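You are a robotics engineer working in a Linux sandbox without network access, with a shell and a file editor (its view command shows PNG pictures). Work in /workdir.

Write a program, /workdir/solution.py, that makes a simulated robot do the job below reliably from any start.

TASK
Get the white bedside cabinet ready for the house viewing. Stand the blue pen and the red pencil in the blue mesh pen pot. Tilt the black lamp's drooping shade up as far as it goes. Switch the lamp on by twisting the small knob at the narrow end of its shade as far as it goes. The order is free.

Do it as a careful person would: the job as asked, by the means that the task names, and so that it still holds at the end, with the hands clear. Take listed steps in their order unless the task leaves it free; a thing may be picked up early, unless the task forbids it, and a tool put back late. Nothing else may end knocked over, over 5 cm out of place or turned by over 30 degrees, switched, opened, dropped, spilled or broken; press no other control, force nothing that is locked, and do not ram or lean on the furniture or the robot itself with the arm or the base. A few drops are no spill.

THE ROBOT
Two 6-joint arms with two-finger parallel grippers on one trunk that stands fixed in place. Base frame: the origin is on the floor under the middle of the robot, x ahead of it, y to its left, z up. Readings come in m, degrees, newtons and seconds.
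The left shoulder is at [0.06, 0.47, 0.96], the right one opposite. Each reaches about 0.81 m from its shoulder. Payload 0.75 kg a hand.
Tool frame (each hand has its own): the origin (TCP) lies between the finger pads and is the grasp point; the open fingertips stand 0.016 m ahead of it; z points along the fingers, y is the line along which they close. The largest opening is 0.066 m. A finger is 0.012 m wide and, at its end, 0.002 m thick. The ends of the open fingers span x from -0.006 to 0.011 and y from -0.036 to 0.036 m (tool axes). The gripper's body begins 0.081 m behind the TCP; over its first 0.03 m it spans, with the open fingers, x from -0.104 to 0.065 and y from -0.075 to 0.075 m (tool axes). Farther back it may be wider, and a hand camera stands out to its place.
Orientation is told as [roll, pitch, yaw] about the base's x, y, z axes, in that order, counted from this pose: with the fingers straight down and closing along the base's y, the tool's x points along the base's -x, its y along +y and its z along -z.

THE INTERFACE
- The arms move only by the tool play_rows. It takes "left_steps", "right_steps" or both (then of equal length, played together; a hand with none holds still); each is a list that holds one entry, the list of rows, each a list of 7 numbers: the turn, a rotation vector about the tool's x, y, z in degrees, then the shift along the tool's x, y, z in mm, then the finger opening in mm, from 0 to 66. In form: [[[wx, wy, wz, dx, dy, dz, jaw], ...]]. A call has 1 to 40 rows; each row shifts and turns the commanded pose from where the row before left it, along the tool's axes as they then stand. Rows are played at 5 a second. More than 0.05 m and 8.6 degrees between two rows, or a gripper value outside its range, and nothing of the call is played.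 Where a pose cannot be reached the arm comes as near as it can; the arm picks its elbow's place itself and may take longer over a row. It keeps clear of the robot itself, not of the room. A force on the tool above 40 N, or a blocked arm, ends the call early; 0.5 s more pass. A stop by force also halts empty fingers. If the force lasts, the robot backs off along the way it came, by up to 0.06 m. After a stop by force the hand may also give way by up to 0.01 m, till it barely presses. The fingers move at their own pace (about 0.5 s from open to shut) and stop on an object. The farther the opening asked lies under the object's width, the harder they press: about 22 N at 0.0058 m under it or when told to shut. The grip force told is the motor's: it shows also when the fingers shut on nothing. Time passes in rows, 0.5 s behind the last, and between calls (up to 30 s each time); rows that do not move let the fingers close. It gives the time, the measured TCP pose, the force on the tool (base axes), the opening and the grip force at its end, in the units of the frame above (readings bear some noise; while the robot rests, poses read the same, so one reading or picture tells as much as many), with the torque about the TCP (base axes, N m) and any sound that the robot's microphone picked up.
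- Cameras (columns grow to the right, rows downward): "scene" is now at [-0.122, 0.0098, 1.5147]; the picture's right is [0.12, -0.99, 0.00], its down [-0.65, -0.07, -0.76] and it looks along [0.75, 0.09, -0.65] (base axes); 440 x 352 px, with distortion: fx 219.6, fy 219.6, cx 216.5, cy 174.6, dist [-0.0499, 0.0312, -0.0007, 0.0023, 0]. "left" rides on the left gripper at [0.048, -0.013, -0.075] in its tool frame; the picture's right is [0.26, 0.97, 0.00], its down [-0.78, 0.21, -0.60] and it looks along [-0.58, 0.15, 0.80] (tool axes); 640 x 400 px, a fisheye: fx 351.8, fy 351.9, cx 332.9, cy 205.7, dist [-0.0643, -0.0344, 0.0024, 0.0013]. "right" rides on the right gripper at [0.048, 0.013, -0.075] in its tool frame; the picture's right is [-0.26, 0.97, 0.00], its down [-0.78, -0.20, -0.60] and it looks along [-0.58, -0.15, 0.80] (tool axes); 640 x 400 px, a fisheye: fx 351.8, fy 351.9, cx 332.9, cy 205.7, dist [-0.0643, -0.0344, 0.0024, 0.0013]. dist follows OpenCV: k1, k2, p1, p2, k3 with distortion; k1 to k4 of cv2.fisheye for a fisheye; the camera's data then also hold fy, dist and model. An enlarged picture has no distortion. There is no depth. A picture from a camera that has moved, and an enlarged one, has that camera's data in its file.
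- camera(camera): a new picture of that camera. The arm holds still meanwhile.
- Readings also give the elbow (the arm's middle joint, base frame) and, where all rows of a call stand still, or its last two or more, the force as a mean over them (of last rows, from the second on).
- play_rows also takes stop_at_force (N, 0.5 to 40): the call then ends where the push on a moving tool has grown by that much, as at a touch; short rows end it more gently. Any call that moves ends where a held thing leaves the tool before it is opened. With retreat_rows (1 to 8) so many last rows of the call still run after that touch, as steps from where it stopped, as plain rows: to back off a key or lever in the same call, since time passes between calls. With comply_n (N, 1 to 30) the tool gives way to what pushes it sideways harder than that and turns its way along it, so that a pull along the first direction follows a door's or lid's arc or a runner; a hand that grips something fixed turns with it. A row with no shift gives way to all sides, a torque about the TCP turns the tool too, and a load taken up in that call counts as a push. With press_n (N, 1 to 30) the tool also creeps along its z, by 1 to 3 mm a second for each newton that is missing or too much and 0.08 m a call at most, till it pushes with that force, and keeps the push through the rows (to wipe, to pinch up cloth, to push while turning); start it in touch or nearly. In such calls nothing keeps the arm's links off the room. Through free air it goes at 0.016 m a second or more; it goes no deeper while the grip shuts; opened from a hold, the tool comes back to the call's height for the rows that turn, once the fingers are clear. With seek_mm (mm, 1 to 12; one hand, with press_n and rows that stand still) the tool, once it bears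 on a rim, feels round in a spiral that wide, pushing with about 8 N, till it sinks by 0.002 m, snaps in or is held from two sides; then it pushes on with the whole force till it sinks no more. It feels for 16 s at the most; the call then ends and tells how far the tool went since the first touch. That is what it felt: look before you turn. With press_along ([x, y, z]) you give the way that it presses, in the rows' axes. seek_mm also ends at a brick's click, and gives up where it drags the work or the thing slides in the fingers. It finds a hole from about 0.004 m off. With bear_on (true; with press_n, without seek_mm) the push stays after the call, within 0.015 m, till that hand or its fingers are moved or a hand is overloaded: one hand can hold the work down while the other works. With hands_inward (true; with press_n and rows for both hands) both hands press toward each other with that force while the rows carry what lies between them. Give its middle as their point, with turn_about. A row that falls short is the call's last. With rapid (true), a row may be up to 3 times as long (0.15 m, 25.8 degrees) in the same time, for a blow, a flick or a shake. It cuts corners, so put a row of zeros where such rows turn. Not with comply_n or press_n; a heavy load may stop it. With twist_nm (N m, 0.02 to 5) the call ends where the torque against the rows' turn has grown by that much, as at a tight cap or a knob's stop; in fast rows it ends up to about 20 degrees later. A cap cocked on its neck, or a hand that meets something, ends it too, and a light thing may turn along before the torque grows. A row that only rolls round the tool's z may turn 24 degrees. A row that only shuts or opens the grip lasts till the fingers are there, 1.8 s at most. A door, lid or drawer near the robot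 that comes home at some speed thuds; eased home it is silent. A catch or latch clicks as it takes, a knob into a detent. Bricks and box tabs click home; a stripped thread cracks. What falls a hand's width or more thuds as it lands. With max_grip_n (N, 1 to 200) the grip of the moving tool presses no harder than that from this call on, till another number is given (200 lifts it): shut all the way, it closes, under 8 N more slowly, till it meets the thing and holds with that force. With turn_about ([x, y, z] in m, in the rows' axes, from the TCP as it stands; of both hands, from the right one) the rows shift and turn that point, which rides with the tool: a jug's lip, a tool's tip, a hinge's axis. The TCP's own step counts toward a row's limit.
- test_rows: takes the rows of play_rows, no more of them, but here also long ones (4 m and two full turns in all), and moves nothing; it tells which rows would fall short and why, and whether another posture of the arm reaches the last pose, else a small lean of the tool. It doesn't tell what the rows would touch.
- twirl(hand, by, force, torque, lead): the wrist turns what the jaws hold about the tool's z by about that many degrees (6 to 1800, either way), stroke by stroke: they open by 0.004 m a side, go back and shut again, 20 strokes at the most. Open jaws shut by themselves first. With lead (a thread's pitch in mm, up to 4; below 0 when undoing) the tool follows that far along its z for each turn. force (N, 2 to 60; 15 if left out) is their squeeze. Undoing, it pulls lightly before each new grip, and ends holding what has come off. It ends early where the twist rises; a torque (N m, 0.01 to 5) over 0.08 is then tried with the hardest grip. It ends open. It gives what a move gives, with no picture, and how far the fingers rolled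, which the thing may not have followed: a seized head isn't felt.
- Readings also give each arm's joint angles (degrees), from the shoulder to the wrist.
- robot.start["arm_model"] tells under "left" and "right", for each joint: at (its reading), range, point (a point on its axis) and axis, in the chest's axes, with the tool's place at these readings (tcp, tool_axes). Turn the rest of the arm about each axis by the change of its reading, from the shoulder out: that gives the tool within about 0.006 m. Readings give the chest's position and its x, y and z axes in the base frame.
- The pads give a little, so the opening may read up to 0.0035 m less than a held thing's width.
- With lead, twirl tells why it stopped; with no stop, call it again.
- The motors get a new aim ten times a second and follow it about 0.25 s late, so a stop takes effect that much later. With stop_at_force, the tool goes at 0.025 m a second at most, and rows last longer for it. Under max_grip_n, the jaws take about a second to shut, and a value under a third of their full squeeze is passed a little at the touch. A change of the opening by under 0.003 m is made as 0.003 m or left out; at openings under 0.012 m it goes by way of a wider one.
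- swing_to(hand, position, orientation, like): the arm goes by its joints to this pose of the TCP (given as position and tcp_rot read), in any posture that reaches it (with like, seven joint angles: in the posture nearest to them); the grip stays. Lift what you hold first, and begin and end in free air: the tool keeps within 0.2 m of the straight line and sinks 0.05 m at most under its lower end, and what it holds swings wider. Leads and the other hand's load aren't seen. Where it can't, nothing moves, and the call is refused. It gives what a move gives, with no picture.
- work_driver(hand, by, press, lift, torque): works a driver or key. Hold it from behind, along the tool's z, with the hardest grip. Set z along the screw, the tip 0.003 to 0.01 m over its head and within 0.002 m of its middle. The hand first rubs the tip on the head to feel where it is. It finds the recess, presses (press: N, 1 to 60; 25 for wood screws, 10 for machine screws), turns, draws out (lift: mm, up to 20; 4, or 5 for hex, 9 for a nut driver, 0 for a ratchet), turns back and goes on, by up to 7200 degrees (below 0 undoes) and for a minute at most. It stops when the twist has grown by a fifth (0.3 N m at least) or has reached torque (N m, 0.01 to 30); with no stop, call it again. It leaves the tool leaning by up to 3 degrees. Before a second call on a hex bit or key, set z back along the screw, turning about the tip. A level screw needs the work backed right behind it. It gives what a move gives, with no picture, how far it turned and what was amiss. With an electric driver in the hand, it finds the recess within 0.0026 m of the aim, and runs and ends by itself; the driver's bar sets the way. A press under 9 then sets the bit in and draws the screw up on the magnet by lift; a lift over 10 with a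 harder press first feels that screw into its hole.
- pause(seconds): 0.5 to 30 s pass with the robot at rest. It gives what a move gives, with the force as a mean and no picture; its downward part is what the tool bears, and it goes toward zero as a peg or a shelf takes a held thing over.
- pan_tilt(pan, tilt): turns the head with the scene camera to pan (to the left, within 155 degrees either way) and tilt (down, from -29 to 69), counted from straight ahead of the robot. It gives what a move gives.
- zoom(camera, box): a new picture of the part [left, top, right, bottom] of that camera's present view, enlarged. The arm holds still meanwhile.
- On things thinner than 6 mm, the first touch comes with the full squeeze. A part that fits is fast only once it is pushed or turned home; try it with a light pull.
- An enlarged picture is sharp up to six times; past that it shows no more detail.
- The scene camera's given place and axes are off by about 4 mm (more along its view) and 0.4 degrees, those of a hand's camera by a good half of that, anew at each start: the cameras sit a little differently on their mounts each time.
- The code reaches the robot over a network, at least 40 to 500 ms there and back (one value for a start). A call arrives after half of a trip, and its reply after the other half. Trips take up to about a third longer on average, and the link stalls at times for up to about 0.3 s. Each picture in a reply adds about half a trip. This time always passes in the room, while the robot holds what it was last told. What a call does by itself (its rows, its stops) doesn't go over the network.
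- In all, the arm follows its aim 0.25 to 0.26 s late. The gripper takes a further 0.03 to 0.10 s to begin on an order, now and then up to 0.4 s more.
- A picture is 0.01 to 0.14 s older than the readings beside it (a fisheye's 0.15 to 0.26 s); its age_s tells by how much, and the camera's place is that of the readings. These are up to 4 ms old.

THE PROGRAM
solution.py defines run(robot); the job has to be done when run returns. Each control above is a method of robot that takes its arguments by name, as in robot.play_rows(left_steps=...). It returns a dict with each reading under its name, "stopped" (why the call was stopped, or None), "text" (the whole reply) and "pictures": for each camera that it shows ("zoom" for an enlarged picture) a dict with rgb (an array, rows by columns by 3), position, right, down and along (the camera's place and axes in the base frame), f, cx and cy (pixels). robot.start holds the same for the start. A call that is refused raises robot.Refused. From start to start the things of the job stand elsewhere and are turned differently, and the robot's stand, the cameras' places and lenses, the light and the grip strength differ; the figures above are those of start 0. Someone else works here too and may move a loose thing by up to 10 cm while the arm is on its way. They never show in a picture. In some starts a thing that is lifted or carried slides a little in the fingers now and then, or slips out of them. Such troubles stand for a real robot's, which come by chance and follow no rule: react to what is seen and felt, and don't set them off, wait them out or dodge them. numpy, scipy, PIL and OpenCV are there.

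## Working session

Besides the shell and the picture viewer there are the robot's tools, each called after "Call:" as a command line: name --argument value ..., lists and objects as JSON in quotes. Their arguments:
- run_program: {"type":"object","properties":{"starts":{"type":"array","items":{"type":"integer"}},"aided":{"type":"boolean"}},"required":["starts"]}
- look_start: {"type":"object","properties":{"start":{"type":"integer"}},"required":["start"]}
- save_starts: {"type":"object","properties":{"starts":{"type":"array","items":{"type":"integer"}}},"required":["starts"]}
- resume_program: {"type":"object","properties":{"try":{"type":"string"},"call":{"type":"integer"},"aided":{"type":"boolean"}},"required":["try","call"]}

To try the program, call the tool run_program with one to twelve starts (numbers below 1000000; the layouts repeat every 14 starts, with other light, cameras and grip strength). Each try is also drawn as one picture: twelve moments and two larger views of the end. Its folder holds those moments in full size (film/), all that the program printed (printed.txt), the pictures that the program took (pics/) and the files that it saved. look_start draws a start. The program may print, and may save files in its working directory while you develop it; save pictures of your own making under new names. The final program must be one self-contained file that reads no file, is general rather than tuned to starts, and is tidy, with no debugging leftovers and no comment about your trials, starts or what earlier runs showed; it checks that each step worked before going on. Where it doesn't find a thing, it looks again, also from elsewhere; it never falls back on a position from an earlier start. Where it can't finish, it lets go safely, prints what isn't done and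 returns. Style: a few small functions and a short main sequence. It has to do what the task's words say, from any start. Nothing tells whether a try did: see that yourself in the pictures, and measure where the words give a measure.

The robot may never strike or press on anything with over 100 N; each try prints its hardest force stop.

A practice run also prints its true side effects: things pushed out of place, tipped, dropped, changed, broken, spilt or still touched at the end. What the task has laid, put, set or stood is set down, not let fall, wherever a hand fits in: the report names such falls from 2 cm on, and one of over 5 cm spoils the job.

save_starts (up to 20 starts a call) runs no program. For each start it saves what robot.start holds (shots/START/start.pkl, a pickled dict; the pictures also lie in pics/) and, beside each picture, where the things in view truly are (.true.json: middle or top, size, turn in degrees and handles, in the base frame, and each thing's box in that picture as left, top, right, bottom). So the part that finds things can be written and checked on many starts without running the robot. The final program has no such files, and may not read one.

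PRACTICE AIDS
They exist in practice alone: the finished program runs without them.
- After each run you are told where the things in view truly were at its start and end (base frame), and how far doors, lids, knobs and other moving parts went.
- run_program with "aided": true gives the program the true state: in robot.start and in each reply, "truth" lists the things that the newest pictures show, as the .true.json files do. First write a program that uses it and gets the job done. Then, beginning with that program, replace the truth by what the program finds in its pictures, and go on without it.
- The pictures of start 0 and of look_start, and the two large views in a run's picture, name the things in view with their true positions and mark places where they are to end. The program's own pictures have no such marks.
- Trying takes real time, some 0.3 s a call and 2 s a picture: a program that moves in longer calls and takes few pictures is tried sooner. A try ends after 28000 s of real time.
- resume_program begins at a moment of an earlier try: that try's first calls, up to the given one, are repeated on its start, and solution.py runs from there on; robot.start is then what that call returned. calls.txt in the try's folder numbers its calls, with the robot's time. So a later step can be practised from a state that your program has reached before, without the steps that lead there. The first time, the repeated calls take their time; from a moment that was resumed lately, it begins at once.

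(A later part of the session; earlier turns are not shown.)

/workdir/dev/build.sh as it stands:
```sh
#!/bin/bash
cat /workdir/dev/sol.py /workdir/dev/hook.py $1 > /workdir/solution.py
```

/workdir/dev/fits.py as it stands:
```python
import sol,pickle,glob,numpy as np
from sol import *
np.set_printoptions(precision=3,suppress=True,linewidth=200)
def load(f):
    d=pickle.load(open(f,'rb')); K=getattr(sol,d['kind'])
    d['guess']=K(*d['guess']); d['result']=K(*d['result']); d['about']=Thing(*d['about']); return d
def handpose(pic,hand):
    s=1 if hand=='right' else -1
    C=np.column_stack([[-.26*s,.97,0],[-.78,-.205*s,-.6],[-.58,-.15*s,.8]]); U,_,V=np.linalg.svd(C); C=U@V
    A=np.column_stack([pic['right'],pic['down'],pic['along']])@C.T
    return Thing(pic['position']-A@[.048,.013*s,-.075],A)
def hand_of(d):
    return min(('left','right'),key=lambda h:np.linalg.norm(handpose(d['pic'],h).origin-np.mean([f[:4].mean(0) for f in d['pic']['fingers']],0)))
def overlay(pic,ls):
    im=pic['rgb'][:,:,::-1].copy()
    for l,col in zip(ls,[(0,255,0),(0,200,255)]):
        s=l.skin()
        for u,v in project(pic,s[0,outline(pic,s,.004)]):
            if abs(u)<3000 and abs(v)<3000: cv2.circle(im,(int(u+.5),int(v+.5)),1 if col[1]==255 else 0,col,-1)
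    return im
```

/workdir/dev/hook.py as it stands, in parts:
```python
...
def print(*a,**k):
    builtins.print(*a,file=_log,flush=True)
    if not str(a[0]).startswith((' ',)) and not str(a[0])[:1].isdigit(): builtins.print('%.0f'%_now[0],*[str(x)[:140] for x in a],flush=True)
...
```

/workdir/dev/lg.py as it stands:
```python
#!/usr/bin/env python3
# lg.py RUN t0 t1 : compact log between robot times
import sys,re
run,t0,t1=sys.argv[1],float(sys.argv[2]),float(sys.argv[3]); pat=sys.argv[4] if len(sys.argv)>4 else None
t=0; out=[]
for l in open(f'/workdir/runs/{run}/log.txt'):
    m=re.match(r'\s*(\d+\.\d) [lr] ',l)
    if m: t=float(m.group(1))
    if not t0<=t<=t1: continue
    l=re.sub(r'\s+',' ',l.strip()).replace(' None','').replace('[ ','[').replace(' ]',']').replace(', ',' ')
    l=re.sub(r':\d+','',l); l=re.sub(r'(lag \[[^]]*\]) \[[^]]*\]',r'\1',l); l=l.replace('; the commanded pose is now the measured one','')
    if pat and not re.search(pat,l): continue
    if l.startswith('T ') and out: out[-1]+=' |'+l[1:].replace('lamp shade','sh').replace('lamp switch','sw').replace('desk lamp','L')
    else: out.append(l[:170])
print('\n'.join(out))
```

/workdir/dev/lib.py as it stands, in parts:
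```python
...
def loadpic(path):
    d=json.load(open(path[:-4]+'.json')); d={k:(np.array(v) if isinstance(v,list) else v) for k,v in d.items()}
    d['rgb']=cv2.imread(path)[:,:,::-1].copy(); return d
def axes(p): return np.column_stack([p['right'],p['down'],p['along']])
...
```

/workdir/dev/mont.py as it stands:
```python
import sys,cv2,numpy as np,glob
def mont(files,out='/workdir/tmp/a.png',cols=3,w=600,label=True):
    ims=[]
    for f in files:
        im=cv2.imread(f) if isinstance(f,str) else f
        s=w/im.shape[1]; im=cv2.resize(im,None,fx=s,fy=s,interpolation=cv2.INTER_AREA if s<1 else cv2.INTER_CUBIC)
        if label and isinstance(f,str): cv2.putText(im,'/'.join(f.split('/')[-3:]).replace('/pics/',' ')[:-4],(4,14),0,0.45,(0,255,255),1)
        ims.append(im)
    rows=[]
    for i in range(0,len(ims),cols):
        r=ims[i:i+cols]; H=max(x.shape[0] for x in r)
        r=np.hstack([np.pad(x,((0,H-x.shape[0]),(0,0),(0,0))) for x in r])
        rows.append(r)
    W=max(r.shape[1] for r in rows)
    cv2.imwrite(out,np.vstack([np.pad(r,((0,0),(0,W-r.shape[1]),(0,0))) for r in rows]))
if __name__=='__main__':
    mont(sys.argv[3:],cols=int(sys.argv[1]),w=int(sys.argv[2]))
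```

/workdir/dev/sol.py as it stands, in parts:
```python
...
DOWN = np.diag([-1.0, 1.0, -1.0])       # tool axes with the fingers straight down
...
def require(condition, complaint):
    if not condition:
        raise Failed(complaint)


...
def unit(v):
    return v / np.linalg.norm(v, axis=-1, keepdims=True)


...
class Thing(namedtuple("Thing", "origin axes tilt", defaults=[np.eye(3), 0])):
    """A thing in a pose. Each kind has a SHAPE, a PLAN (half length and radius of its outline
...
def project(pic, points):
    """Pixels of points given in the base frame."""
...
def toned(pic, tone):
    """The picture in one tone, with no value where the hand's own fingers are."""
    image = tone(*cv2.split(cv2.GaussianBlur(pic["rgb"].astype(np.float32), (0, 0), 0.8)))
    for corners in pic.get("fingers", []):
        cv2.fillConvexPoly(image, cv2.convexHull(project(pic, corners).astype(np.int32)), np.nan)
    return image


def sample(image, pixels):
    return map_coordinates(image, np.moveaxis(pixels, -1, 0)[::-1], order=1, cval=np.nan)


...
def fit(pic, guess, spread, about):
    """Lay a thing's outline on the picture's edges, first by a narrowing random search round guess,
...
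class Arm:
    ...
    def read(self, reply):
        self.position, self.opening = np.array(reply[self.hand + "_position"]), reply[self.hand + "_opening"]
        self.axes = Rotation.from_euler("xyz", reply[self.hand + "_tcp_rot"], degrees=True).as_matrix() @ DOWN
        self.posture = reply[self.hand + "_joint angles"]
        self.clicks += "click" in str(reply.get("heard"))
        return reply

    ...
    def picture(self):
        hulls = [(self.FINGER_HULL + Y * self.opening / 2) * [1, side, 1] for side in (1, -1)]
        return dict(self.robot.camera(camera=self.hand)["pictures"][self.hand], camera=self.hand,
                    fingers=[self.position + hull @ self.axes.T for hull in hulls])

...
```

```bash
cd /workdir/dev; cat > ed.py <<'EOF'
class Ed:
    def __init__(s,f='/workdir/dev/sol.py'): s.f=f; s.s=open(f).read()
    def rep(s,a,b):
        assert s.s.count(a)>=1,a
        s.s=s.s.replace(a,b)
    def between(s,a,b,new):
        i=s.s.index(a); j=s.s.index(b,i) if b else len(s.s); s.s=s.s[:i]+new+s.s[j:]
    def save(s): open(s.f,'w').write(s.s)
EOF
python3 - <<'EOF'
from ed import Ed
e=Ed()
e.rep('''class Room:
''','''def camera_slip(pic, hand):
    """How far a hand's camera sits off its told place, judged by where it shows the open fingertips."""
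    rim = np.array([(11.6, 46.5, -5.7), (7.8, 34.5, 16.3), (7.8, 33, 16.3), (-2.1, 33, 16.3), (-9.7, 35, -5.7)])
    slips = np.mgrid[-8:8.1:0.5, -6:6.1:0.5, -8:8.1:1].reshape(3, -1).T
    rims = np.array([rim, rim[::-1] * [1, -1, 1]]) - slips[:, None, None]
    corners = project(pic, hand.origin + rims @ hand.axes.T / 1000)
    points = np.linspace(corners[:, :, :-1], corners[:, :, 1:], 8)[1:-1]
    out = 1.5 * unit(np.diff(corners, axis=2))[..., ::-1] * [-1, 1]
    image = toned(pic, brightness)
    contrast = np.clip(sample(image, points + out) - sample(image, points - out), -0.2, 0.6).mean((0, 2, 3))
    return slips[np.argmax(contrast - 0.0005 * (slips ** 2).sum(1))] / 1000


class Room:
''')
e.rep("self.jaw, self.load, self.clicks = 66, np.empty((0, 4)), 0","self.jaw, self.load, self.slip, self.clicks = 66, np.empty((0, 4)), np.zeros(3), 0")
e.between("    def picture(self):","# ---------------------------------------------------------------- the lamp",'''    def picture(self, calibrate=False):
        pic = self.robot.camera(camera=self.hand)["pictures"][self.hand]
        if calibrate:
            self.slip = camera_slip(pic, Thing(self.position, self.axes))
            print("   SLIP", self.slip * 1000)
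        hulls = [(self.FINGER_HULL + Y * self.opening / 2) * [1, side, 1] for side in (1, -1)]
        return dict(pic, camera=self.hand, position=pic["position"] + self.axes @ self.slip,
                    fingers=[self.position + hull @ self.axes.T for hull in hulls])

    def sight(self, thing, spread, calibrate=False):
        """The thing as this hand's camera has it, which takes in the errors of the arm's readings."""
        seen, share = fit(self.picture(calibrate), thing, spread, Thing(self.position))
        require(share > 0.5, f"the {self.hand} hand does not see the {type(thing).__name__.lower()} where it was")
        return seen


''')
e.save()
EOF
cat > t16.py <<'EOF'
from fits import *
from lib import loadpic
import time
T=pickle.load(open('../tmp/T.pkl','rb')); i=0
for n in range(14):
  st=pickle.load(open(f'../shots/{n}/start.pkl','rb'))
  for h in ('left','right'):
    p=loadpic(f'../shots/{n}/pics/000_{h}.png')
    H=Thing(np.array(st[h+'_position']),Rotation.from_euler('xyz',st[h+'_tcp_rot'],degrees=True).as_matrix()@DOWN)
    t=time.time(); s=camera_slip(p,H)*1000; print(n,h[0],(-s-T[i]-[.4,0,.5]).round(1),end='; '); i+=1
print(time.time()-t)
EOF
python3 t16.py; cd ../runs; ../dev/lg.py 017_start0 715 760 'move|FAIL|FIT' | cut -c1-160 | tail -12;  ../dev/lg.py 017_start3 545 570 'move|FAIL|FIT|push' | cut -c1-160| tail -9
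```

```text
0 l [ 0.1 -0.3 -0.6]; 0 r [ 0.1 -0.1  0.5]; 1 l [ 0.6 -0.3 -1. ]; 1 r [ 0.3  0.5 -0.9]; 2 l [0.  0.1 0.3]; 2 r [ 0.2  0.2 -0.7]; 3 l [-0.  -0.1 -0.2]; 3 r [ 0.1 -0.1  0.3]; 4 l [0.2 0.2 0.4]; 4 r [ 0.1 -0.2 -0.3]; 5 l [ 0.2 -0.  -0. ]; 5 r [ 0.4 -0.2 -0.3]; 6 l [-0.3 -0.   0.6]; 6 r [ 0.2 -0.  -0.5]; 7 l [ 0.  -0.2 -0.3]; 7 r [-0.   0.1  0.1]; 8 l [-0.   0.2  0.3]; 8 r [0.1 0.1 0.4]; 9 l [ 0.  -0.2  0.3]; 9 r [ 0.   0.3 -0.2]; 10 l [ 0.2 -0.4 -0.2]; 10 r [ 0.5  0.3 -0.6]; 11 l [ 0.4  0.1 -0.9]; 11 r [ 0.1 -0.2 -0.3]; 12 l [0.1 0.2 0.6]; 12 r [ 0.3  0.3 -0.2]; 13 l [ 0.3 -0.  -0.4]; 13 r [ 0.4  0.2 -0.4]; 0.08976221084594727
741.0 l move<push_shade_up [0.4847 0.0257 0.9339] lag [1.4 -4.2 21.3] F [-5.0 8.4 -0.2] o 0.0 q [60 44 92 -125 64 147]
742.3 l move<push_shade_up [0.4847 0.0241 0.9347] lag [1.3 -3.7 30.3] F [-1.3 0.3 -5.6] o 0.0 q [60 44 91 -126 64 148]
743.6 l move<push_shade_up [0.4848 0.0238 0.9353] lag [1.2 -3. 34.4] F [-1.1 0.4 -8.1] o 0.0 q [60 44 91 -126 64 148]
744.8 l move<push_shade_up [0.4853 0.0244 0.9397] lag [0.5 -2.8 30.] F [-1.7 2.3 -4.2] o 0.0 q [60 44 91 -126 65 148]
746.2 l move<push_shade_up [0.4856 0.0246 0.9399] lag [-0.5 -2.8 29.8] F [-1.8 1.2 -6.1] o 0.0 q [60 44 91 -126 65 148]
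750.5 l move<push_shade_up [0.485 0.0478 0.9701] lag [-3.3 -3.9 39.4] F [5.9 -9.4 -13.1] o 0.0 q [59 35 97 -121 58 129]
752.1 l move<push_shade_up [0.4827 0.0441 0.9813] lag [-4.2 -4.1 54.2] F [3.2 -3.7 -17.9] o 0.0 q [59 34 97 -122 58 130]
753.4 l move<push_shade_up [0.4799 0.0418 0.9847] lag [-2.4 -1.9 50.8] F [4.2 -3.9 -14.5] o 0.0 q [60 34 97 -122 59 130]
754.5 l move<push_shade_up [0.4794 0.0409 0.9857] lag [-0. 1.1 49.8] F [6.4 -10.8 -17.1] o 0.0 q [60 34 97 -122 59 131]
755.8 l move<push_shade_up [0.4794 0.0404 0.9868] lag [2.3 4.6 48.7] F [4.5 -13.0 -14.6] o 0.0 q [60 34 97 -123 59 131]
757.0 l move<push_shade_up [0.4799 0.0409 0.987] lag [4.2 7.6 48.5] F [5.0 -15.4 -17.1] o 0.0 q [60 34 97 -123 59 131]
FAILED: the left hand did not get there
559.5 l move<push_shade_up [0.4785 0.0625 0.9525] lag [-0.9 -0.4 28.7] F [5.4 -8.7 -6.9] o 0.0 q [61 38 95 -113 65 134]
561.9 l push_shade_up<raise_shade [0.4784 0.0637 0.9531] lag [-0.3 -1.2 34.1] F [1.6 -3.2 -9.8] o 0.0 q [61 36 95 -110 63 127]
562.7 l move<push_shade_up [0.4784 0.0641 0.964] lag [-0.4 -0.1 31.6] F [4.8 -8.0 -8.7] o 0.0 q [61 35 95 -109 63 124]
564.0 l move<push_shade_up [0.479 0.0651 0.9752] lag [-1.3 -1.2 46.4] F [3.5 -4.2 -14.9] o 0.0 q [61 34 95 -109 62 124]
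564.8 l move<push_shade_up [0.4794 0.0647 0.9772] lag [-2.7 -1.9 44.4] F [5.8 -8.4 -13.3] o 0.0 q [61 34 95 -110 63 126]
565.6 l move<push_shade_up [0.4793 0.0645 0.978] lag [-3.9 -2.4 43.6] F [7.5 -11.9 -14.8] o 0.0 q [61 34 95 -110 63 126]
566.4 l move<push_shade_up [0.4793 0.0645 0.9785] lag [-5.2 -2.8 43.1] F [9.7 -13.9 -12.8] o 0.0 q [61 34 95 -110 63 126]
567.2 l move<push_shade_up [0.4792 0.0647 0.9788] lag [-6.3 -3.5 42.8] F [8.7 -8.4 -12.6] o 0.0 q [61 34 95 -110 63 125]
FAILED: the left hand did not get there
```

```bash
cd /workdir/runs; for r in 017_start5 017_start0 017_start3; do echo $r; ../dev/lg.py $r 95 420 'TOUCH|MISS|STICK|FLOOR|FAILED|set_down|CHOOSE \(-?[0-9]+,? ?[0-9-]* ?[0-9-]*\)' | grep -v "move<set_down\|relax<" | sed 's/ q \[.*//; s/ joints.*//; s/lag.* F/F/' | cut -c1-120 | tr '\n' ';' | cut -c1-2600; echo; done; ../dev/lg.py 017_start3 118 126 | cut -c1-200
```

```text
017_start5
CHOOSE (-1 76 0) cost 1.6 gaps [0.044 0.034 0.018];TOUCH Pen (-1 76 0) [0.9 -0.9 1.3];MISS [1.6 0.1 0.5];FAILED: stopped in row 7 (left hand): the held thing left the tool;CHOOSE (-1 76 0) cost 2.3 gaps [0.04 0.033 0.015];TOUCH Pen (-1 76 0) [0.2 -1.4 0.8];MISS [0.8 1.1 0.8];CHOOSE (-90,) cost 8.8 gaps [0.05 0.027 0.015];STICK [0.385 0.2442 0.9294] [-0.0248 -0.1892 0.9816];STICK [0.3954 0.2508 0.9066] [-0.0058 -0.0911 0.9958];FLOOR at [0.4072 0.2681 0.8341];273.8 l press_down<set_down [0.4023 0.2667 0.8345] F [-10.6 1.3 6.9] o 0.0082;277.0 l grip<set_down [0.4024 0.2668 0.8336] F [1.2 -0.1 4.4] o 0.0299;CHOOSE (1 62 8) cost 2.4 gaps [0.035 0.028 0.018];TOUCH Pencil (1 62 8) [2. -2.6 6.7];MISS [6.1 2.1 6.6];TOUCH Pencil (1 62 8) [4.2 -1.5 9.1];MISS [6.6 4.4 7.1];TOUCH Pencil (1 62 8) [1.4 -0.2 9.5];MISS [4.8 2.5 7.5];CHOOSE (-90,) cost 7.1 gaps [0.049 0.025 0.013];STICK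 [0.4084 0.2452 0.9467] [0.0068 0.1068 -0.9943];STICK [0.4199 0.2495 0.9237] [0.0005 0.0922 -0.9957];FLOOR at [0.4268 0.265 0.8488];409.9 l press_down<set_down [0.4256 0.2625 0.8565] F [-2.3 1.2 8.1] o 0.0054;413.3 l grip<set_down [0.4252 0.2625 0.8552] F [-0.7 0.4 5.6] o 0.0296;

017_start0
CHOOSE (-1 76 -8) cost 1.4 gaps [0.052 0.03 0.025];TOUCH Pen (-1 76 -8) [-0.1 1.4 2.3];MISS [0.4 1.4 1.2];CHOOSE (-60,) cost 8.2 gaps [0.05 0.027 0.015];STICK [0.5458 0.2725 0.9419] [0.101 -0.1456 0.9842];STICK [0.5398 0.265 0.9021] [0.0633 -0.0792 0.9948];FLOOR at [0.5336 0.2619 0.8279];213.0 l press_down<set_down [0.5368 0.2592 0.8315] F [-8.9 1.4 9.3] o 0.0084;216.4 l grip<set_down [0.536 0.2589 0.8295] F [-0.4 -0.1 5.2] o 0.0304;CHOOSE (1 69 0) cost 0.1 gaps [0.048 0.068 0.035];TOUCH Pencil (1 69 0) [0.3 0.8 1.2];MISS [1.1 0.8 6.3];CHOOSE (-60,) cost 7.3 gaps [0.031 0.025 0.013];STICK [0.5629 0.2875 0.9556] [-0.0901 0.1333 -0.987];STICK [0.5616 0.2777 0.9158] [-0.0651 0.084 -0.9943];FLOOR at [0.5543 0.2733 0.8435];327.4 l press_down<set_down [0.5572 0.2709 0.8421] F [-11.0 0.7 9.7] o 0.0056;330.8 l grip<set_down [0.5567 0.2709 0.8396] F [1.4 -1.1 5.0] o 0.0296;

017_start3
CHOOSE (-1 76 0) cost 0.2 gaps [0.05 0.035 0.032];TOUCH Pen (-1 76 0) [0.2 0.1 10.5];MISS [5.2 1.2 1.6];FAILED: the fingers closed on nothing;CHOOSE (1 76 0) cost 1.0 gaps [0.026 0.025 0.032];TOUCH Pen (1 76 0) [0.5 -0.3 -1.1];MISS [2.3 0.4 2.6];CHOOSE (-90,) cost 7.8 gaps [0.05 0.027 0.015];STICK [0.2978 0.2621 0.9307] [-0.043 0.1334 -0.9901];STICK [0.3037 0.2616 0.9058] [-0.0056 0.0955 -0.9954];FLOOR at [0.3074 0.268 0.8427];209.0 l press_down<set_down [0.3047 0.2671 0.8486] F [-5.4 2.0 7.0] o 0.0107;211.0 l grip<set_down [0.3047 0.2672 0.8484] F [-0.6 -0.2 6.1] o 0.0298;CHOOSE (-1 62 0) cost 0.2 gaps [0.048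 0.041 0.034];TOUCH Pencil (-1 62 0) [0.4 -0.6 3.1];MISS [2.8 0.5 4.4];CHOOSE (-90,) cost 7.2 gaps [0.049 0.025 0.013];STICK [0.3374 0.264 0.9596] [0.0449 -0.1892 0.9809];STICK [0.326 0.2617 0.9191] [0.0046 -0.0893 0.996];FLOOR at [0.3193 0.2655 0.8397];298.5 l press_down<set_down [0.3186 0.264 0.8462] F [0.3 0.4 8.5] o 0.0054;300.9 l grip<set_down [0.3186 0.2639 0.8462] F [-1.0 -1.7 0.4] o 0.0304;FAILED: stopped in row 1 (right hand): the held thing left the tool;FAILED: the knob is not in the fingers;

118.0 l grip<pick_up [0.3496 0.1634 0.7775] lag [-1.9 1. -6.4] F [-4.0 3.9 3.7] o 0.0355 q [41 33 101 15 50 -113]
119.1 l move<touch_down [0.3486 0.1609 0.7594] lag [-3.4 1.4 -7.6] F [3.5 -1.6 5.9] o 0.0355 q [41 35 101 16 47 -114]
119.9 l move<touch_down [0.3452 0.1626 0.7518] lag [-3.5 1.1 -7.7] F [3.2 -2.1 6.0] o 0.0355 q [42 36 102 17 46 -115]
122.5 l press_down<touch_down [0.3454 0.1624 0.7503] lag [-3.7 1.3 -6.2] F [-2.9 3.1 10.4] o 0.0355 q [42 36 102 17 46 -115]
TOUCH Pen (-1 76 0) [0.2 0.1 10.5]
FIT 13 Pen share 0.93 at [0.2975 0.128 0.731] moved mm [4.5 3.6 -5.6] rot [1.5 -2.1 0.7] z [0.798 0.598 0.078]
MISS [5.2 1.2 1.6]
124.1 l grip<pick_up [0.3454 0.1623 0.7502] lag [0. 0.1 0.1] F [-3.8 4.7 9.4] o 0.0 q [42 36 102 17 46 -114]
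125.0 l relax<pick_up [0.3454 0.1624 0.7502] lag [0. -0.1 0.] F [-1.0 0.8 8.6] o 0.0 q [42 36 102 17 46 -114]
FAILED: the fingers closed on nothing
standing the pen in the pot: the fingers closed on nothing
125.8 l grip<let_go [0.3454 0.1625 0.7502] lag [0. -0.2 0.] F [-1.0 1.0 9.9] o 0.0 q [42 36 102 17 46 -114]
```

```bash
cd /workdir/runs; cat > ../dev/t17.py <<'EOF'
from fits import *
from mont import mont
import sys,re
fs=[]
for r in sys.argv[1:]:
    calls=[l.split() for l in open(r+'/calls.txt')]
    log=open(r+'/log.txt').read()
    for m in re.finditer(r'(\d+\.\d) l press_down:\d+<set_down',log):
        t=float(m.group(1)); z=[f for f in sorted(glob.glob(r+'/pics/*_zoom.png'),key=lambda f:int(f.split('/')[-1].split('_')[0]))]
        zc=[c for c in calls if c[3]=='zoom']; i=min(i for i,c in enumerate(zc) if float(c[1])>=t); fs.append(z[i])
    pots=[f for f in sorted(glob.glob(r+'/fit*.pkl'),key=lambda f:int(f.split('fit')[-1][:-4])) if load(f)['kind']=='Pot']
    fs.append(pots[-1][:-3]+'png')
mont(fs,cols=3,w=430)
EOF
cd ../dev; python3 t17.py ../runs/017_start5 ../runs/017_start0 ../runs/017_start3
```

```text
(no output)
```

View /workdir/tmp/a.png

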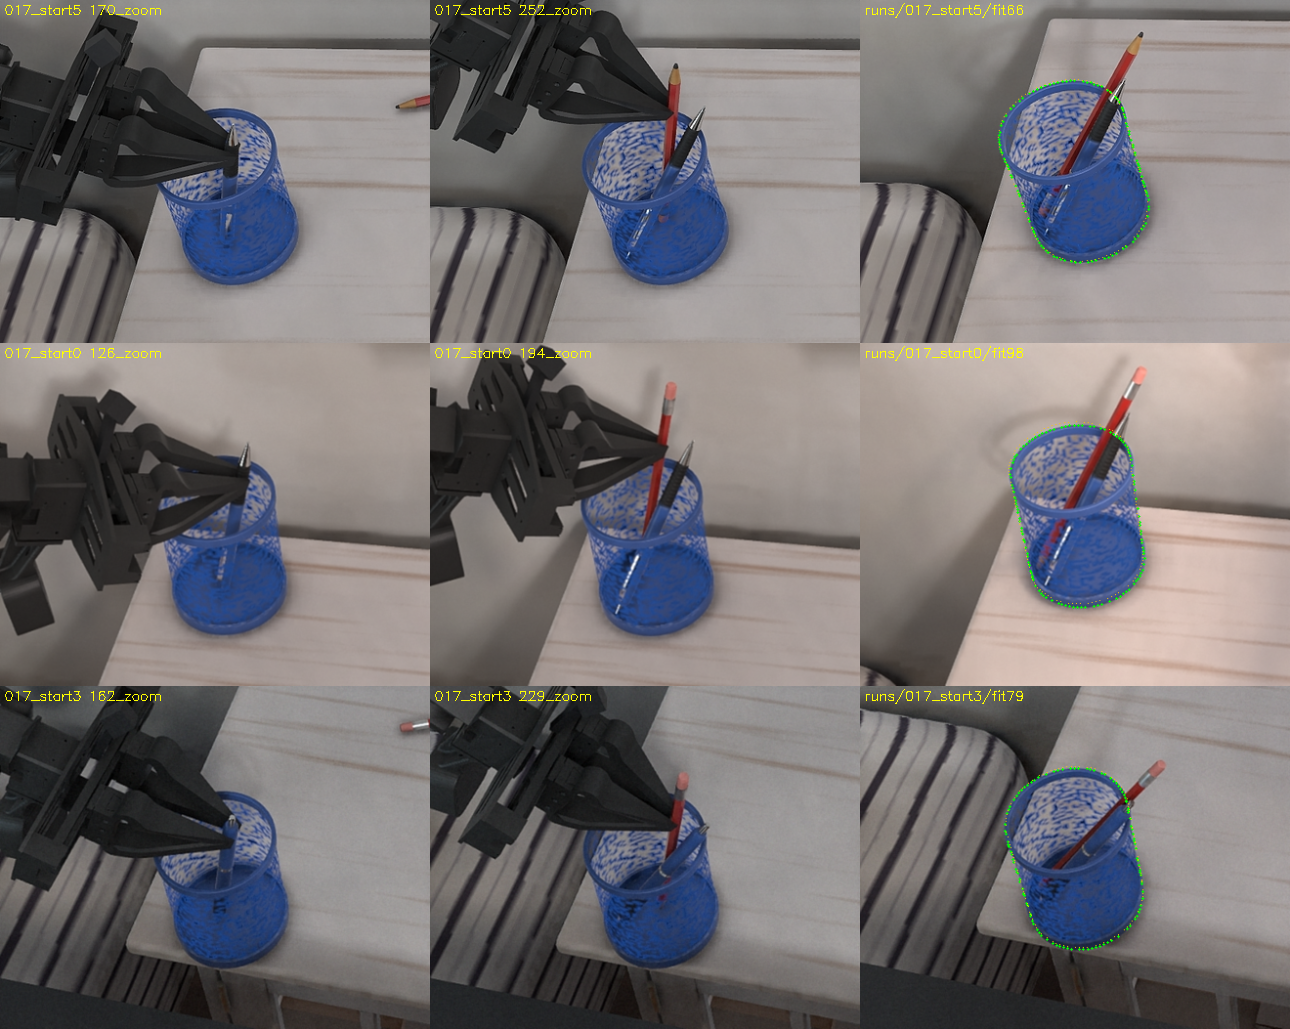

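```bash
cd /workdir/dev; wc -l sol.py; sed -n 1,330p sol.py
```

```text
835 sol.py
"""Tidy the bedside cabinet: raise the lamp's shade, pot the pen and the pencil, switch the lamp on.

The head camera tells where things are. The arms' readings are off by centimetres, so every
contact is aimed afresh with the camera of the hand that makes it.
"""
import itertools
import warnings
from collections import namedtuple
from contextlib import suppress
from functools import partial

import cv2
import numpy as np
from scipy.ndimage import map_coordinates
from scipy.spatial import cKDTree
from scipy.spatial.transform import Rotation

warnings.filterwarnings("ignore", "Gimbal lock")

X, Y, Z = np.eye(3)
DOWN = np.diag([-1.0, 1.0, -1.0])       # tool axes with the fingers straight down
TOP, DEPTH = 0.72, 0.325                # height and depth of the cabinet
RANDOM = np.random.default_rng(0)


class Failed(Exception):
    """A step did not work out."""


def require(condition, complaint):
    if not condition:
        raise Failed(complaint)


# ---------------------------------------------------------------- geometry

def unit(v):
    return v / np.linalg.norm(v, axis=-1, keepdims=True)


def turn(axis, degrees):
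    return Rotation.from_rotvec(axis * np.radians(degrees)).as_matrix()


def frame(z, x):
    """Axes with the given z, and x as near as can be to the given one."""
    z = unit(z)
    x = unit(x - z * (x @ z))
    return np.column_stack([x, np.cross(z, x), z])


def lathe(profile):
    """Points and normals of the surface swept round z by a profile of (z, radius) in mm."""
    corners = np.array(profile) / 1000
    edges = np.diff(corners, axis=0)
    slopes = np.arctan2(-edges[:, 1], edges[:, 0])
    rings = []
    for corner, edge, slope, before in zip(corners, edges, slopes, [slopes[0], *slopes]):
        rings += [(*corner, s) for s in np.arange(before, slope, 0.07)]
        count = int(np.linalg.norm(edge) / 0.003) + 1
        rings += [(*(corner + edge * (i + 0.5) / count), slope) for i in range(count)]
    z, r, slope = np.array(rings).T[:, :, None]
    angle = np.radians(np.arange(0, 360, 4))
    radial = np.column_stack([np.cos(angle), np.sin(angle), 0 * angle])
    points = r[..., None] * radial + z[..., None] * Z
    normals = np.cos(slope)[..., None] * radial + np.sin(slope)[..., None] * Z
    return np.stack([points, normals]).reshape(2, -1, 3)


def cylinder(bottom, top, radius):
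    return lathe([(bottom, radius - 1), (bottom, radius), (top, radius), (top, radius - 1)])


def placed(skin, origin, axes):
    return np.stack([origin + skin[0] @ axes.T, skin[1] @ axes.T])


def tube(path, radius):
    """Points and normals of a tube along a path given in mm."""
    path = np.array(path, float)
    return np.hstack([placed(lathe([(0, radius), (np.linalg.norm(b - a), radius)]), a / 1000, frame(b - a, Y))
                      for a, b in zip(path, path[1:])])


# ---------------------------------------------------------------- the things

def brightness(red, green, blue):
    return np.log((red + green + blue) / 3 + 20)


def not_blue(red, green, blue):
    return -2 * np.clip((blue - np.maximum(red, green)) / (blue + 25) - 0.04, 0, 0.3)


def not_red(red, green, blue):
    return -2 * np.clip((red - green - np.abs(green - blue)) / (red + 25) - 0.08, 0, 0.3)


class Thing(namedtuple("Thing", "origin axes tilt", defaults=[np.eye(3), 0])):
    """A thing in a pose. Each kind has a SHAPE, a PLAN (half length and radius of its outline
    from above) and a tone, the mix of colours in which it looks darker than its surroundings."""

    def at(self, *point):
        return self.origin + self.axes @ point

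    def skin(self, chosen=slice(None)):
        return placed(self.SHAPE[:, chosen], self.origin, self.axes)

    def chrome(self, chosen):
        return np.zeros(len(chosen), bool)

    def changed(self, change, about):
        """The thing shifted along (mm) and turned round (degrees) the axes of about, and tilted."""
        spin = turn(about.axes @ change[3:6], 1)
        origin = about.at(*change[:3] / 1000) + spin @ (self.origin - about.origin)
        return type(self)(origin, spin @ self.axes, self.tilt + change[6])

    def carried(self, before, after):
        """The thing, moved along with another from one pose to the next."""
        spin = after.axes @ before.axes.T
        return type(self)(after.origin + spin @ (self.origin - before.origin), spin @ self.axes)


BASE = Thing(np.zeros(3))


class Lamp(Thing):
    """Its x points away from the shade's mouth and its y along the hinge; tilt is the angle of
    the shade's axis from the vertical."""
    PARTS = [lathe([(0, 69), (0, 70), (7.5, 73), (18, 73), (22, 66), (23, 60)]),
             tube([(30, 0, 50), (30, 0, 100), (31, 0, 140), (19, 0, 189), (4, 0, 226), (-17, 0, 257),
                   (-42, 0, 289)], 5.1),
             lathe([(-149, 57), (-149.4, 58), (-118.5, 52.9), (-97.4, 48.7), (-71.1, 41), (-52, 26.5), (-42.2, 22.4),
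                    (-4.9, 22.4), (-0.4, 19), (1.3, 2.3), (9, 2.3), (9.6, 5), (15.5, 5), (17, 0)])]
    SHAPE, PLAN, tone = np.hstack(PARTS), (0, 0.073), staticmethod(brightness)
    PART = np.repeat(["base", "stem", "shade"], [part.shape[1] for part in PARTS])
    RAISED = 97.2

    def shade(self):
        """Middle of the shade's narrow end, with z along the knob and x to the underside."""
        axes = self.axes @ turn(Y, self.tilt)
        return Thing(self.at(-0.0451, 0, 0.2968) + axes @ [-0.0232, 0, 0.0284], axes)

    def skin(self, chosen=slice(None)):
        hinged = self.PART[chosen, None] == "shade"
        return np.where(hinged, placed(self.SHAPE[:, chosen], *self.shade()[:2]), super().skin(chosen))

    def chrome(self, chosen):
        return self.PART[chosen] == "stem"


class Pot(Thing):
    RADIUS, HEIGHT = 0.04, 0.098
    SHAPE, PLAN, tone = cylinder(0, 98, 40), (0, 0.04), staticmethod(not_blue)


class Pen(Thing):
    """The origin is the middle of the blue barrel, and z points to the tip."""
    ENDS, HOLD, SIDE = (-0.05, 0.092), 0.03, 0.01
    SHAPE = lathe([(-41, 2.5), (-41, 3.3), (-36, 4.6), (0, 4.85), (40.5, 4.6), (40.5, 3.6)])
    PLAN, tone = (0.036, 0.005), staticmethod(not_blue)


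class Pencil(Thing):
    """The origin is the middle of the red paint, and z runs along it."""
    ENDS, HOLD, SIDE = (-0.086, 0.086), 0.048, -0.014
    SHAPE, PLAN, tone = cylinder(-68.5, 68.5, 3.8), (0.065, 0.004), staticmethod(not_red)


# ---------------------------------------------------------------- seeing

def lens(pic):
    return Thing(pic["position"], np.column_stack([pic["right"], pic["down"], pic["along"]]))


def project(pic, points):
    """Pixels of points given in the base frame."""
    local = (points - pic["position"]) @ lens(pic).axes
    across = np.linalg.norm(local[..., :2], axis=-1, keepdims=True) + 1e-9
    angle = np.minimum(np.arctan2(across, local[..., 2:]), 1.3)
    if pic.get("model") == "fisheye":
        radius = angle * np.polyval([*pic["dist"][::-1], 1], angle ** 2)
    else:
        radius = np.tan(angle)
        if "dist" in pic:
            radius *= np.polyval([pic["dist"][1], pic["dist"][0], 1], np.minimum(radius, 1) ** 2)
    return local[..., :2] * radius / across * [pic["f"], pic.get("fy", pic["f"])] + [pic["cx"], pic["cy"]]


def toned(pic, tone):
    """The picture in one tone, with no value where the hand's own fingers are."""
    image = tone(*cv2.split(cv2.GaussianBlur(pic["rgb"].astype(np.float32), (0, 0), 0.8)))
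    for corners in pic.get("fingers", []):
        cv2.fillConvexPoly(image, cv2.convexHull(project(pic, corners).astype(np.int32)), np.nan)
    return image


def sample(image, pixels):
    return map_coordinates(image, np.moveaxis(pixels, -1, 0)[::-1], order=1, cval=np.nan)


def outline(pic, skin, spacing):
    """Indices of evenly spread skin points that stand against the background in the picture."""
    sight = unit(skin[0] - pic["position"])
    distance = np.linalg.norm(skin[0] - pic["position"], axis=1)
    facing = np.abs((sight * skin[1]).sum(1))
    edge = np.argsort(facing)[:np.count_nonzero(facing < 0.04)]
    beside = unit(skin[0, edge] + 0.005 * skin[1, edge] - pic["position"])
    free = cKDTree(sight, balanced_tree=False).query(beside)[0] * distance[edge] > 0.003
    cells = np.round(beside[free] * distance.mean() / spacing)
    return edge[free][np.unique(cells, axis=0, return_index=True)[1]]


def fit(pic, guess, spread, about):
    """Lay a thing's outline on the picture's edges, first by a narrowing random search round guess,
    then by least squares. Returns the thing and the share of its outline that was found."""
    image, spread = toned(pic, guess.tone), np.array(spread, float)

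    def linearised(change, width):
        """Pixels inside and outside the outline, how they move with each number, and which are chrome."""
        edge = outline(pic, guess.changed(change * spread, about).skin(), max(width, 0.002))
        depth = np.minimum(width, np.where(guess.chrome(edge), 0.004, guess.PLAN[1]))[:, None]
        skins = [guess.changed(c * spread, about).skin(edge) for c in [change, *(change + np.eye(7) / 10)]]
        pixels = project(pic, np.array([[points - depth * out, points + width * out] for points, out in skins]))
        return pixels[0], (pixels[1:] - pixels[0]) * 10, guess.chrome(edge)

    def search():
        change, scatter, count = np.zeros(7), 1.5 * np.eye(7), 5000
        for width in np.geomspace(0.01, 0.0015, 10):
            pixels, slopes, chrome = linearised(change, width)
            tries = RANDOM.multivariate_normal(change, scatter, count)
            inside, outside = sample(image, pixels + np.tensordot(tries - change, slopes, 1)).swapaxes(0, 1)
            contrast = np.nan_to_num(outside - inside)
            found = np.clip(np.where(chrome, np.abs(contrast), contrast) / 0.5, 0, 1).mean(1)
            best = tries[np.argsort(0.002 * (tries ** 2).sum(1) - found)[:50]]
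            change, scatter, count = best.mean(0), 1.7 * np.cov(best.T) + 1e-4 * np.eye(7), 600
        return change

    def polish(change):
        for reach in (5, 5, 4, 3, 2, 1.5, 1.5):
            pixels, slopes, chrome = linearised(change, 0.001)
            middle, across = pixels.mean(0), unit(pixels[1] - pixels[0])
            mm = np.maximum(np.linalg.norm(pixels[1] - pixels[0], axis=1) / 2, 1)
            offsets = np.linspace(-reach, reach, 41)[:, None] * mm
            inside, outside = (sample(image, middle + (offsets[..., None] + side) * across) for side in (-1.5, 1.5))
            step = np.nan_to_num(np.where(chrome, np.abs(outside - inside), outside - inside))
            miss, sharp = offsets[step.argmax(0), np.arange(len(mm))], step.max(0) > 0.2
            jacobian, move = (slopes.mean(1) * across).sum(2).T, np.zeros(7)
            for _ in range(5):
                misfit = (miss - jacobian @ move) / (mm * reach / 3)
                weighted = jacobian.T * sharp * np.where(chrome, 0.2, 1) / (1 + misfit ** 2)
                move = np.linalg.solve(weighted @ jacobian + np.eye(7), weighted @ miss - change)
            change = change + move
        shown = ~np.isnan(sample(image, middle)) & ~chrome
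        return (sharp & shown & (np.abs(miss) < mm)).sum() / max(shown.sum(), 40), change

    share, change = max(map(polish, [np.zeros(7), search(), search(), search()]), key=lambda result: result[0])
    return guess.changed(change * spread, about), share


def camera_slip(pic, hand):
    """How far a hand's camera sits off its told place, judged by where it shows the open fingertips."""
    rim = np.array([(11.6, 46.5, -5.7), (7.8, 34.5, 16.3), (7.8, 33, 16.3), (-2.1, 33, 16.3), (-9.7, 35, -5.7)])
    slips = np.mgrid[-8:8.1:0.5, -6:6.1:0.5, -8:8.1:1].reshape(3, -1).T
    rims = np.array([rim, rim[::-1] * [1, -1, 1]]) - slips[:, None, None]
    corners = project(pic, hand.origin + rims @ hand.axes.T / 1000)
    points = np.linspace(corners[:, :, :-1], corners[:, :, 1:], 8)[1:-1]
    out = 1.5 * unit(np.diff(corners, axis=2))[..., ::-1] * [-1, 1]
    image = toned(pic, brightness)
    contrast = np.clip(sample(image, points + out) - sample(image, points - out), -0.2, 0.6).mean((0, 2, 3))
    return slips[np.argmax(contrast - 0.0005 * (slips ** 2).sum(1))] / 1000


class Room:
    """What has been seen, and what the arms have to keep clear of."""
    GRID = np.stack(np.meshgrid(np.arange(0.2, 0.74, 0.002), np.arange(-0.32, 0.46, 0.002), TOP + 0.004,
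                                indexing="ij"), -1)[:, :, 0]
    MIDDLE = np.array([0.44, 0.07, TOP])

    def __init__(self, robot):
        self.robot, self.head = robot, dict(robot.start["pictures"]["scene"], camera="scene")
        self.wall, self.lamp, self.pot, self.twisted, self.potted = 0.6, None, None, False, set()
        self.left, self.right = Arm(self, "left"), Arm(self, "right")

    def close_up(self, view, centre, size):
        """Enlarged picture that shows size metres round a point of a camera's view."""
        middle = project(view, centre)
        half = np.array([1.25, 1]) * size * view["f"] / np.linalg.norm(centre - view["position"])
        box = np.clip([middle - half, middle + half], 0, view["rgb"].shape[1::-1]).round().astype(int)
        pic = self.robot.zoom(camera=view["camera"], box=box.ravel().tolist())["pictures"]["zoom"]
        return dict(pic, fingers=view.get("fingers", []))

    def views(self):
        """The cabinet from the head and, for as long as more views are asked for, from the hands."""
        yield self.head
        for arm, x, y, z in ((self.left, 0.44, 0.27, 1.12), (self.left, 0.3, 0.12, 1.08), (self.right, 0.3, -0.2, 1.05)):
            with suppress(Failed):
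                arm.look_at(self.MIDDLE + 0.08 * Y * arm.side, [(x, y, z), (x - 0.05, y + 0.04 * arm.side, z)])
                yield arm.picture()
                arm.park()

    def find(self, kind):
        for view in self.views():
            thing = {Lamp: self.lamp_in, Pot: self.pot_in}.get(kind, partial(self.stick_in, kind))(view)
            if thing is not None:
                return thing
        raise Failed(f"the {kind.__name__.lower()} was not found")

    def from_above(self, pic, tone):
        return sample(toned(pic, tone), project(pic, self.GRID))

    def spot(self, pic, kind, ignore=False):
        """The place and direction on the cabinet at which the kind's plan stands out most."""
        image = self.from_above(pic, kind.tone)
        image = np.where(np.isnan(image) | ignore, np.nanmedian(image), image)
        (half, radius), found = kind.PLAN, []
        offsets = np.moveaxis(np.mgrid[-50:51, -50:51, :1][..., 0], 0, -1) * 0.002
        for yaw in range(0, 180 if half else 1, 4):
            along = turn(Z, yaw) @ X
            gap = np.linalg.norm(offsets - np.clip(offsets @ along, -half, half)[..., None] * along, axis=2) - radius
            inner, outer = gap < 0, np.abs(gap - 0.009) < 0.005
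            contrast = cv2.filter2D(image, -1, outer / outer.sum() - inner / inner.sum())
            contrast[self.GRID[..., 0] > self.wall - radius] = 0
            found.append((contrast.max(), self.GRID.reshape(-1, 3)[contrast.argmax()], along))
        return max(found, key=lambda place: place[0])[1:]

    def find_wall(self):
        """The cabinet's top is lighter than the wall behind it and the gap before it."""
        image = self.from_above(self.close_up(self.head, self.MIDDLE, 0.3), brightness)[:, 70:-70]
        drop = np.clip(np.nan_to_num(image[:-4] - image[4:]), -0.15, 0.15).mean(1)
```

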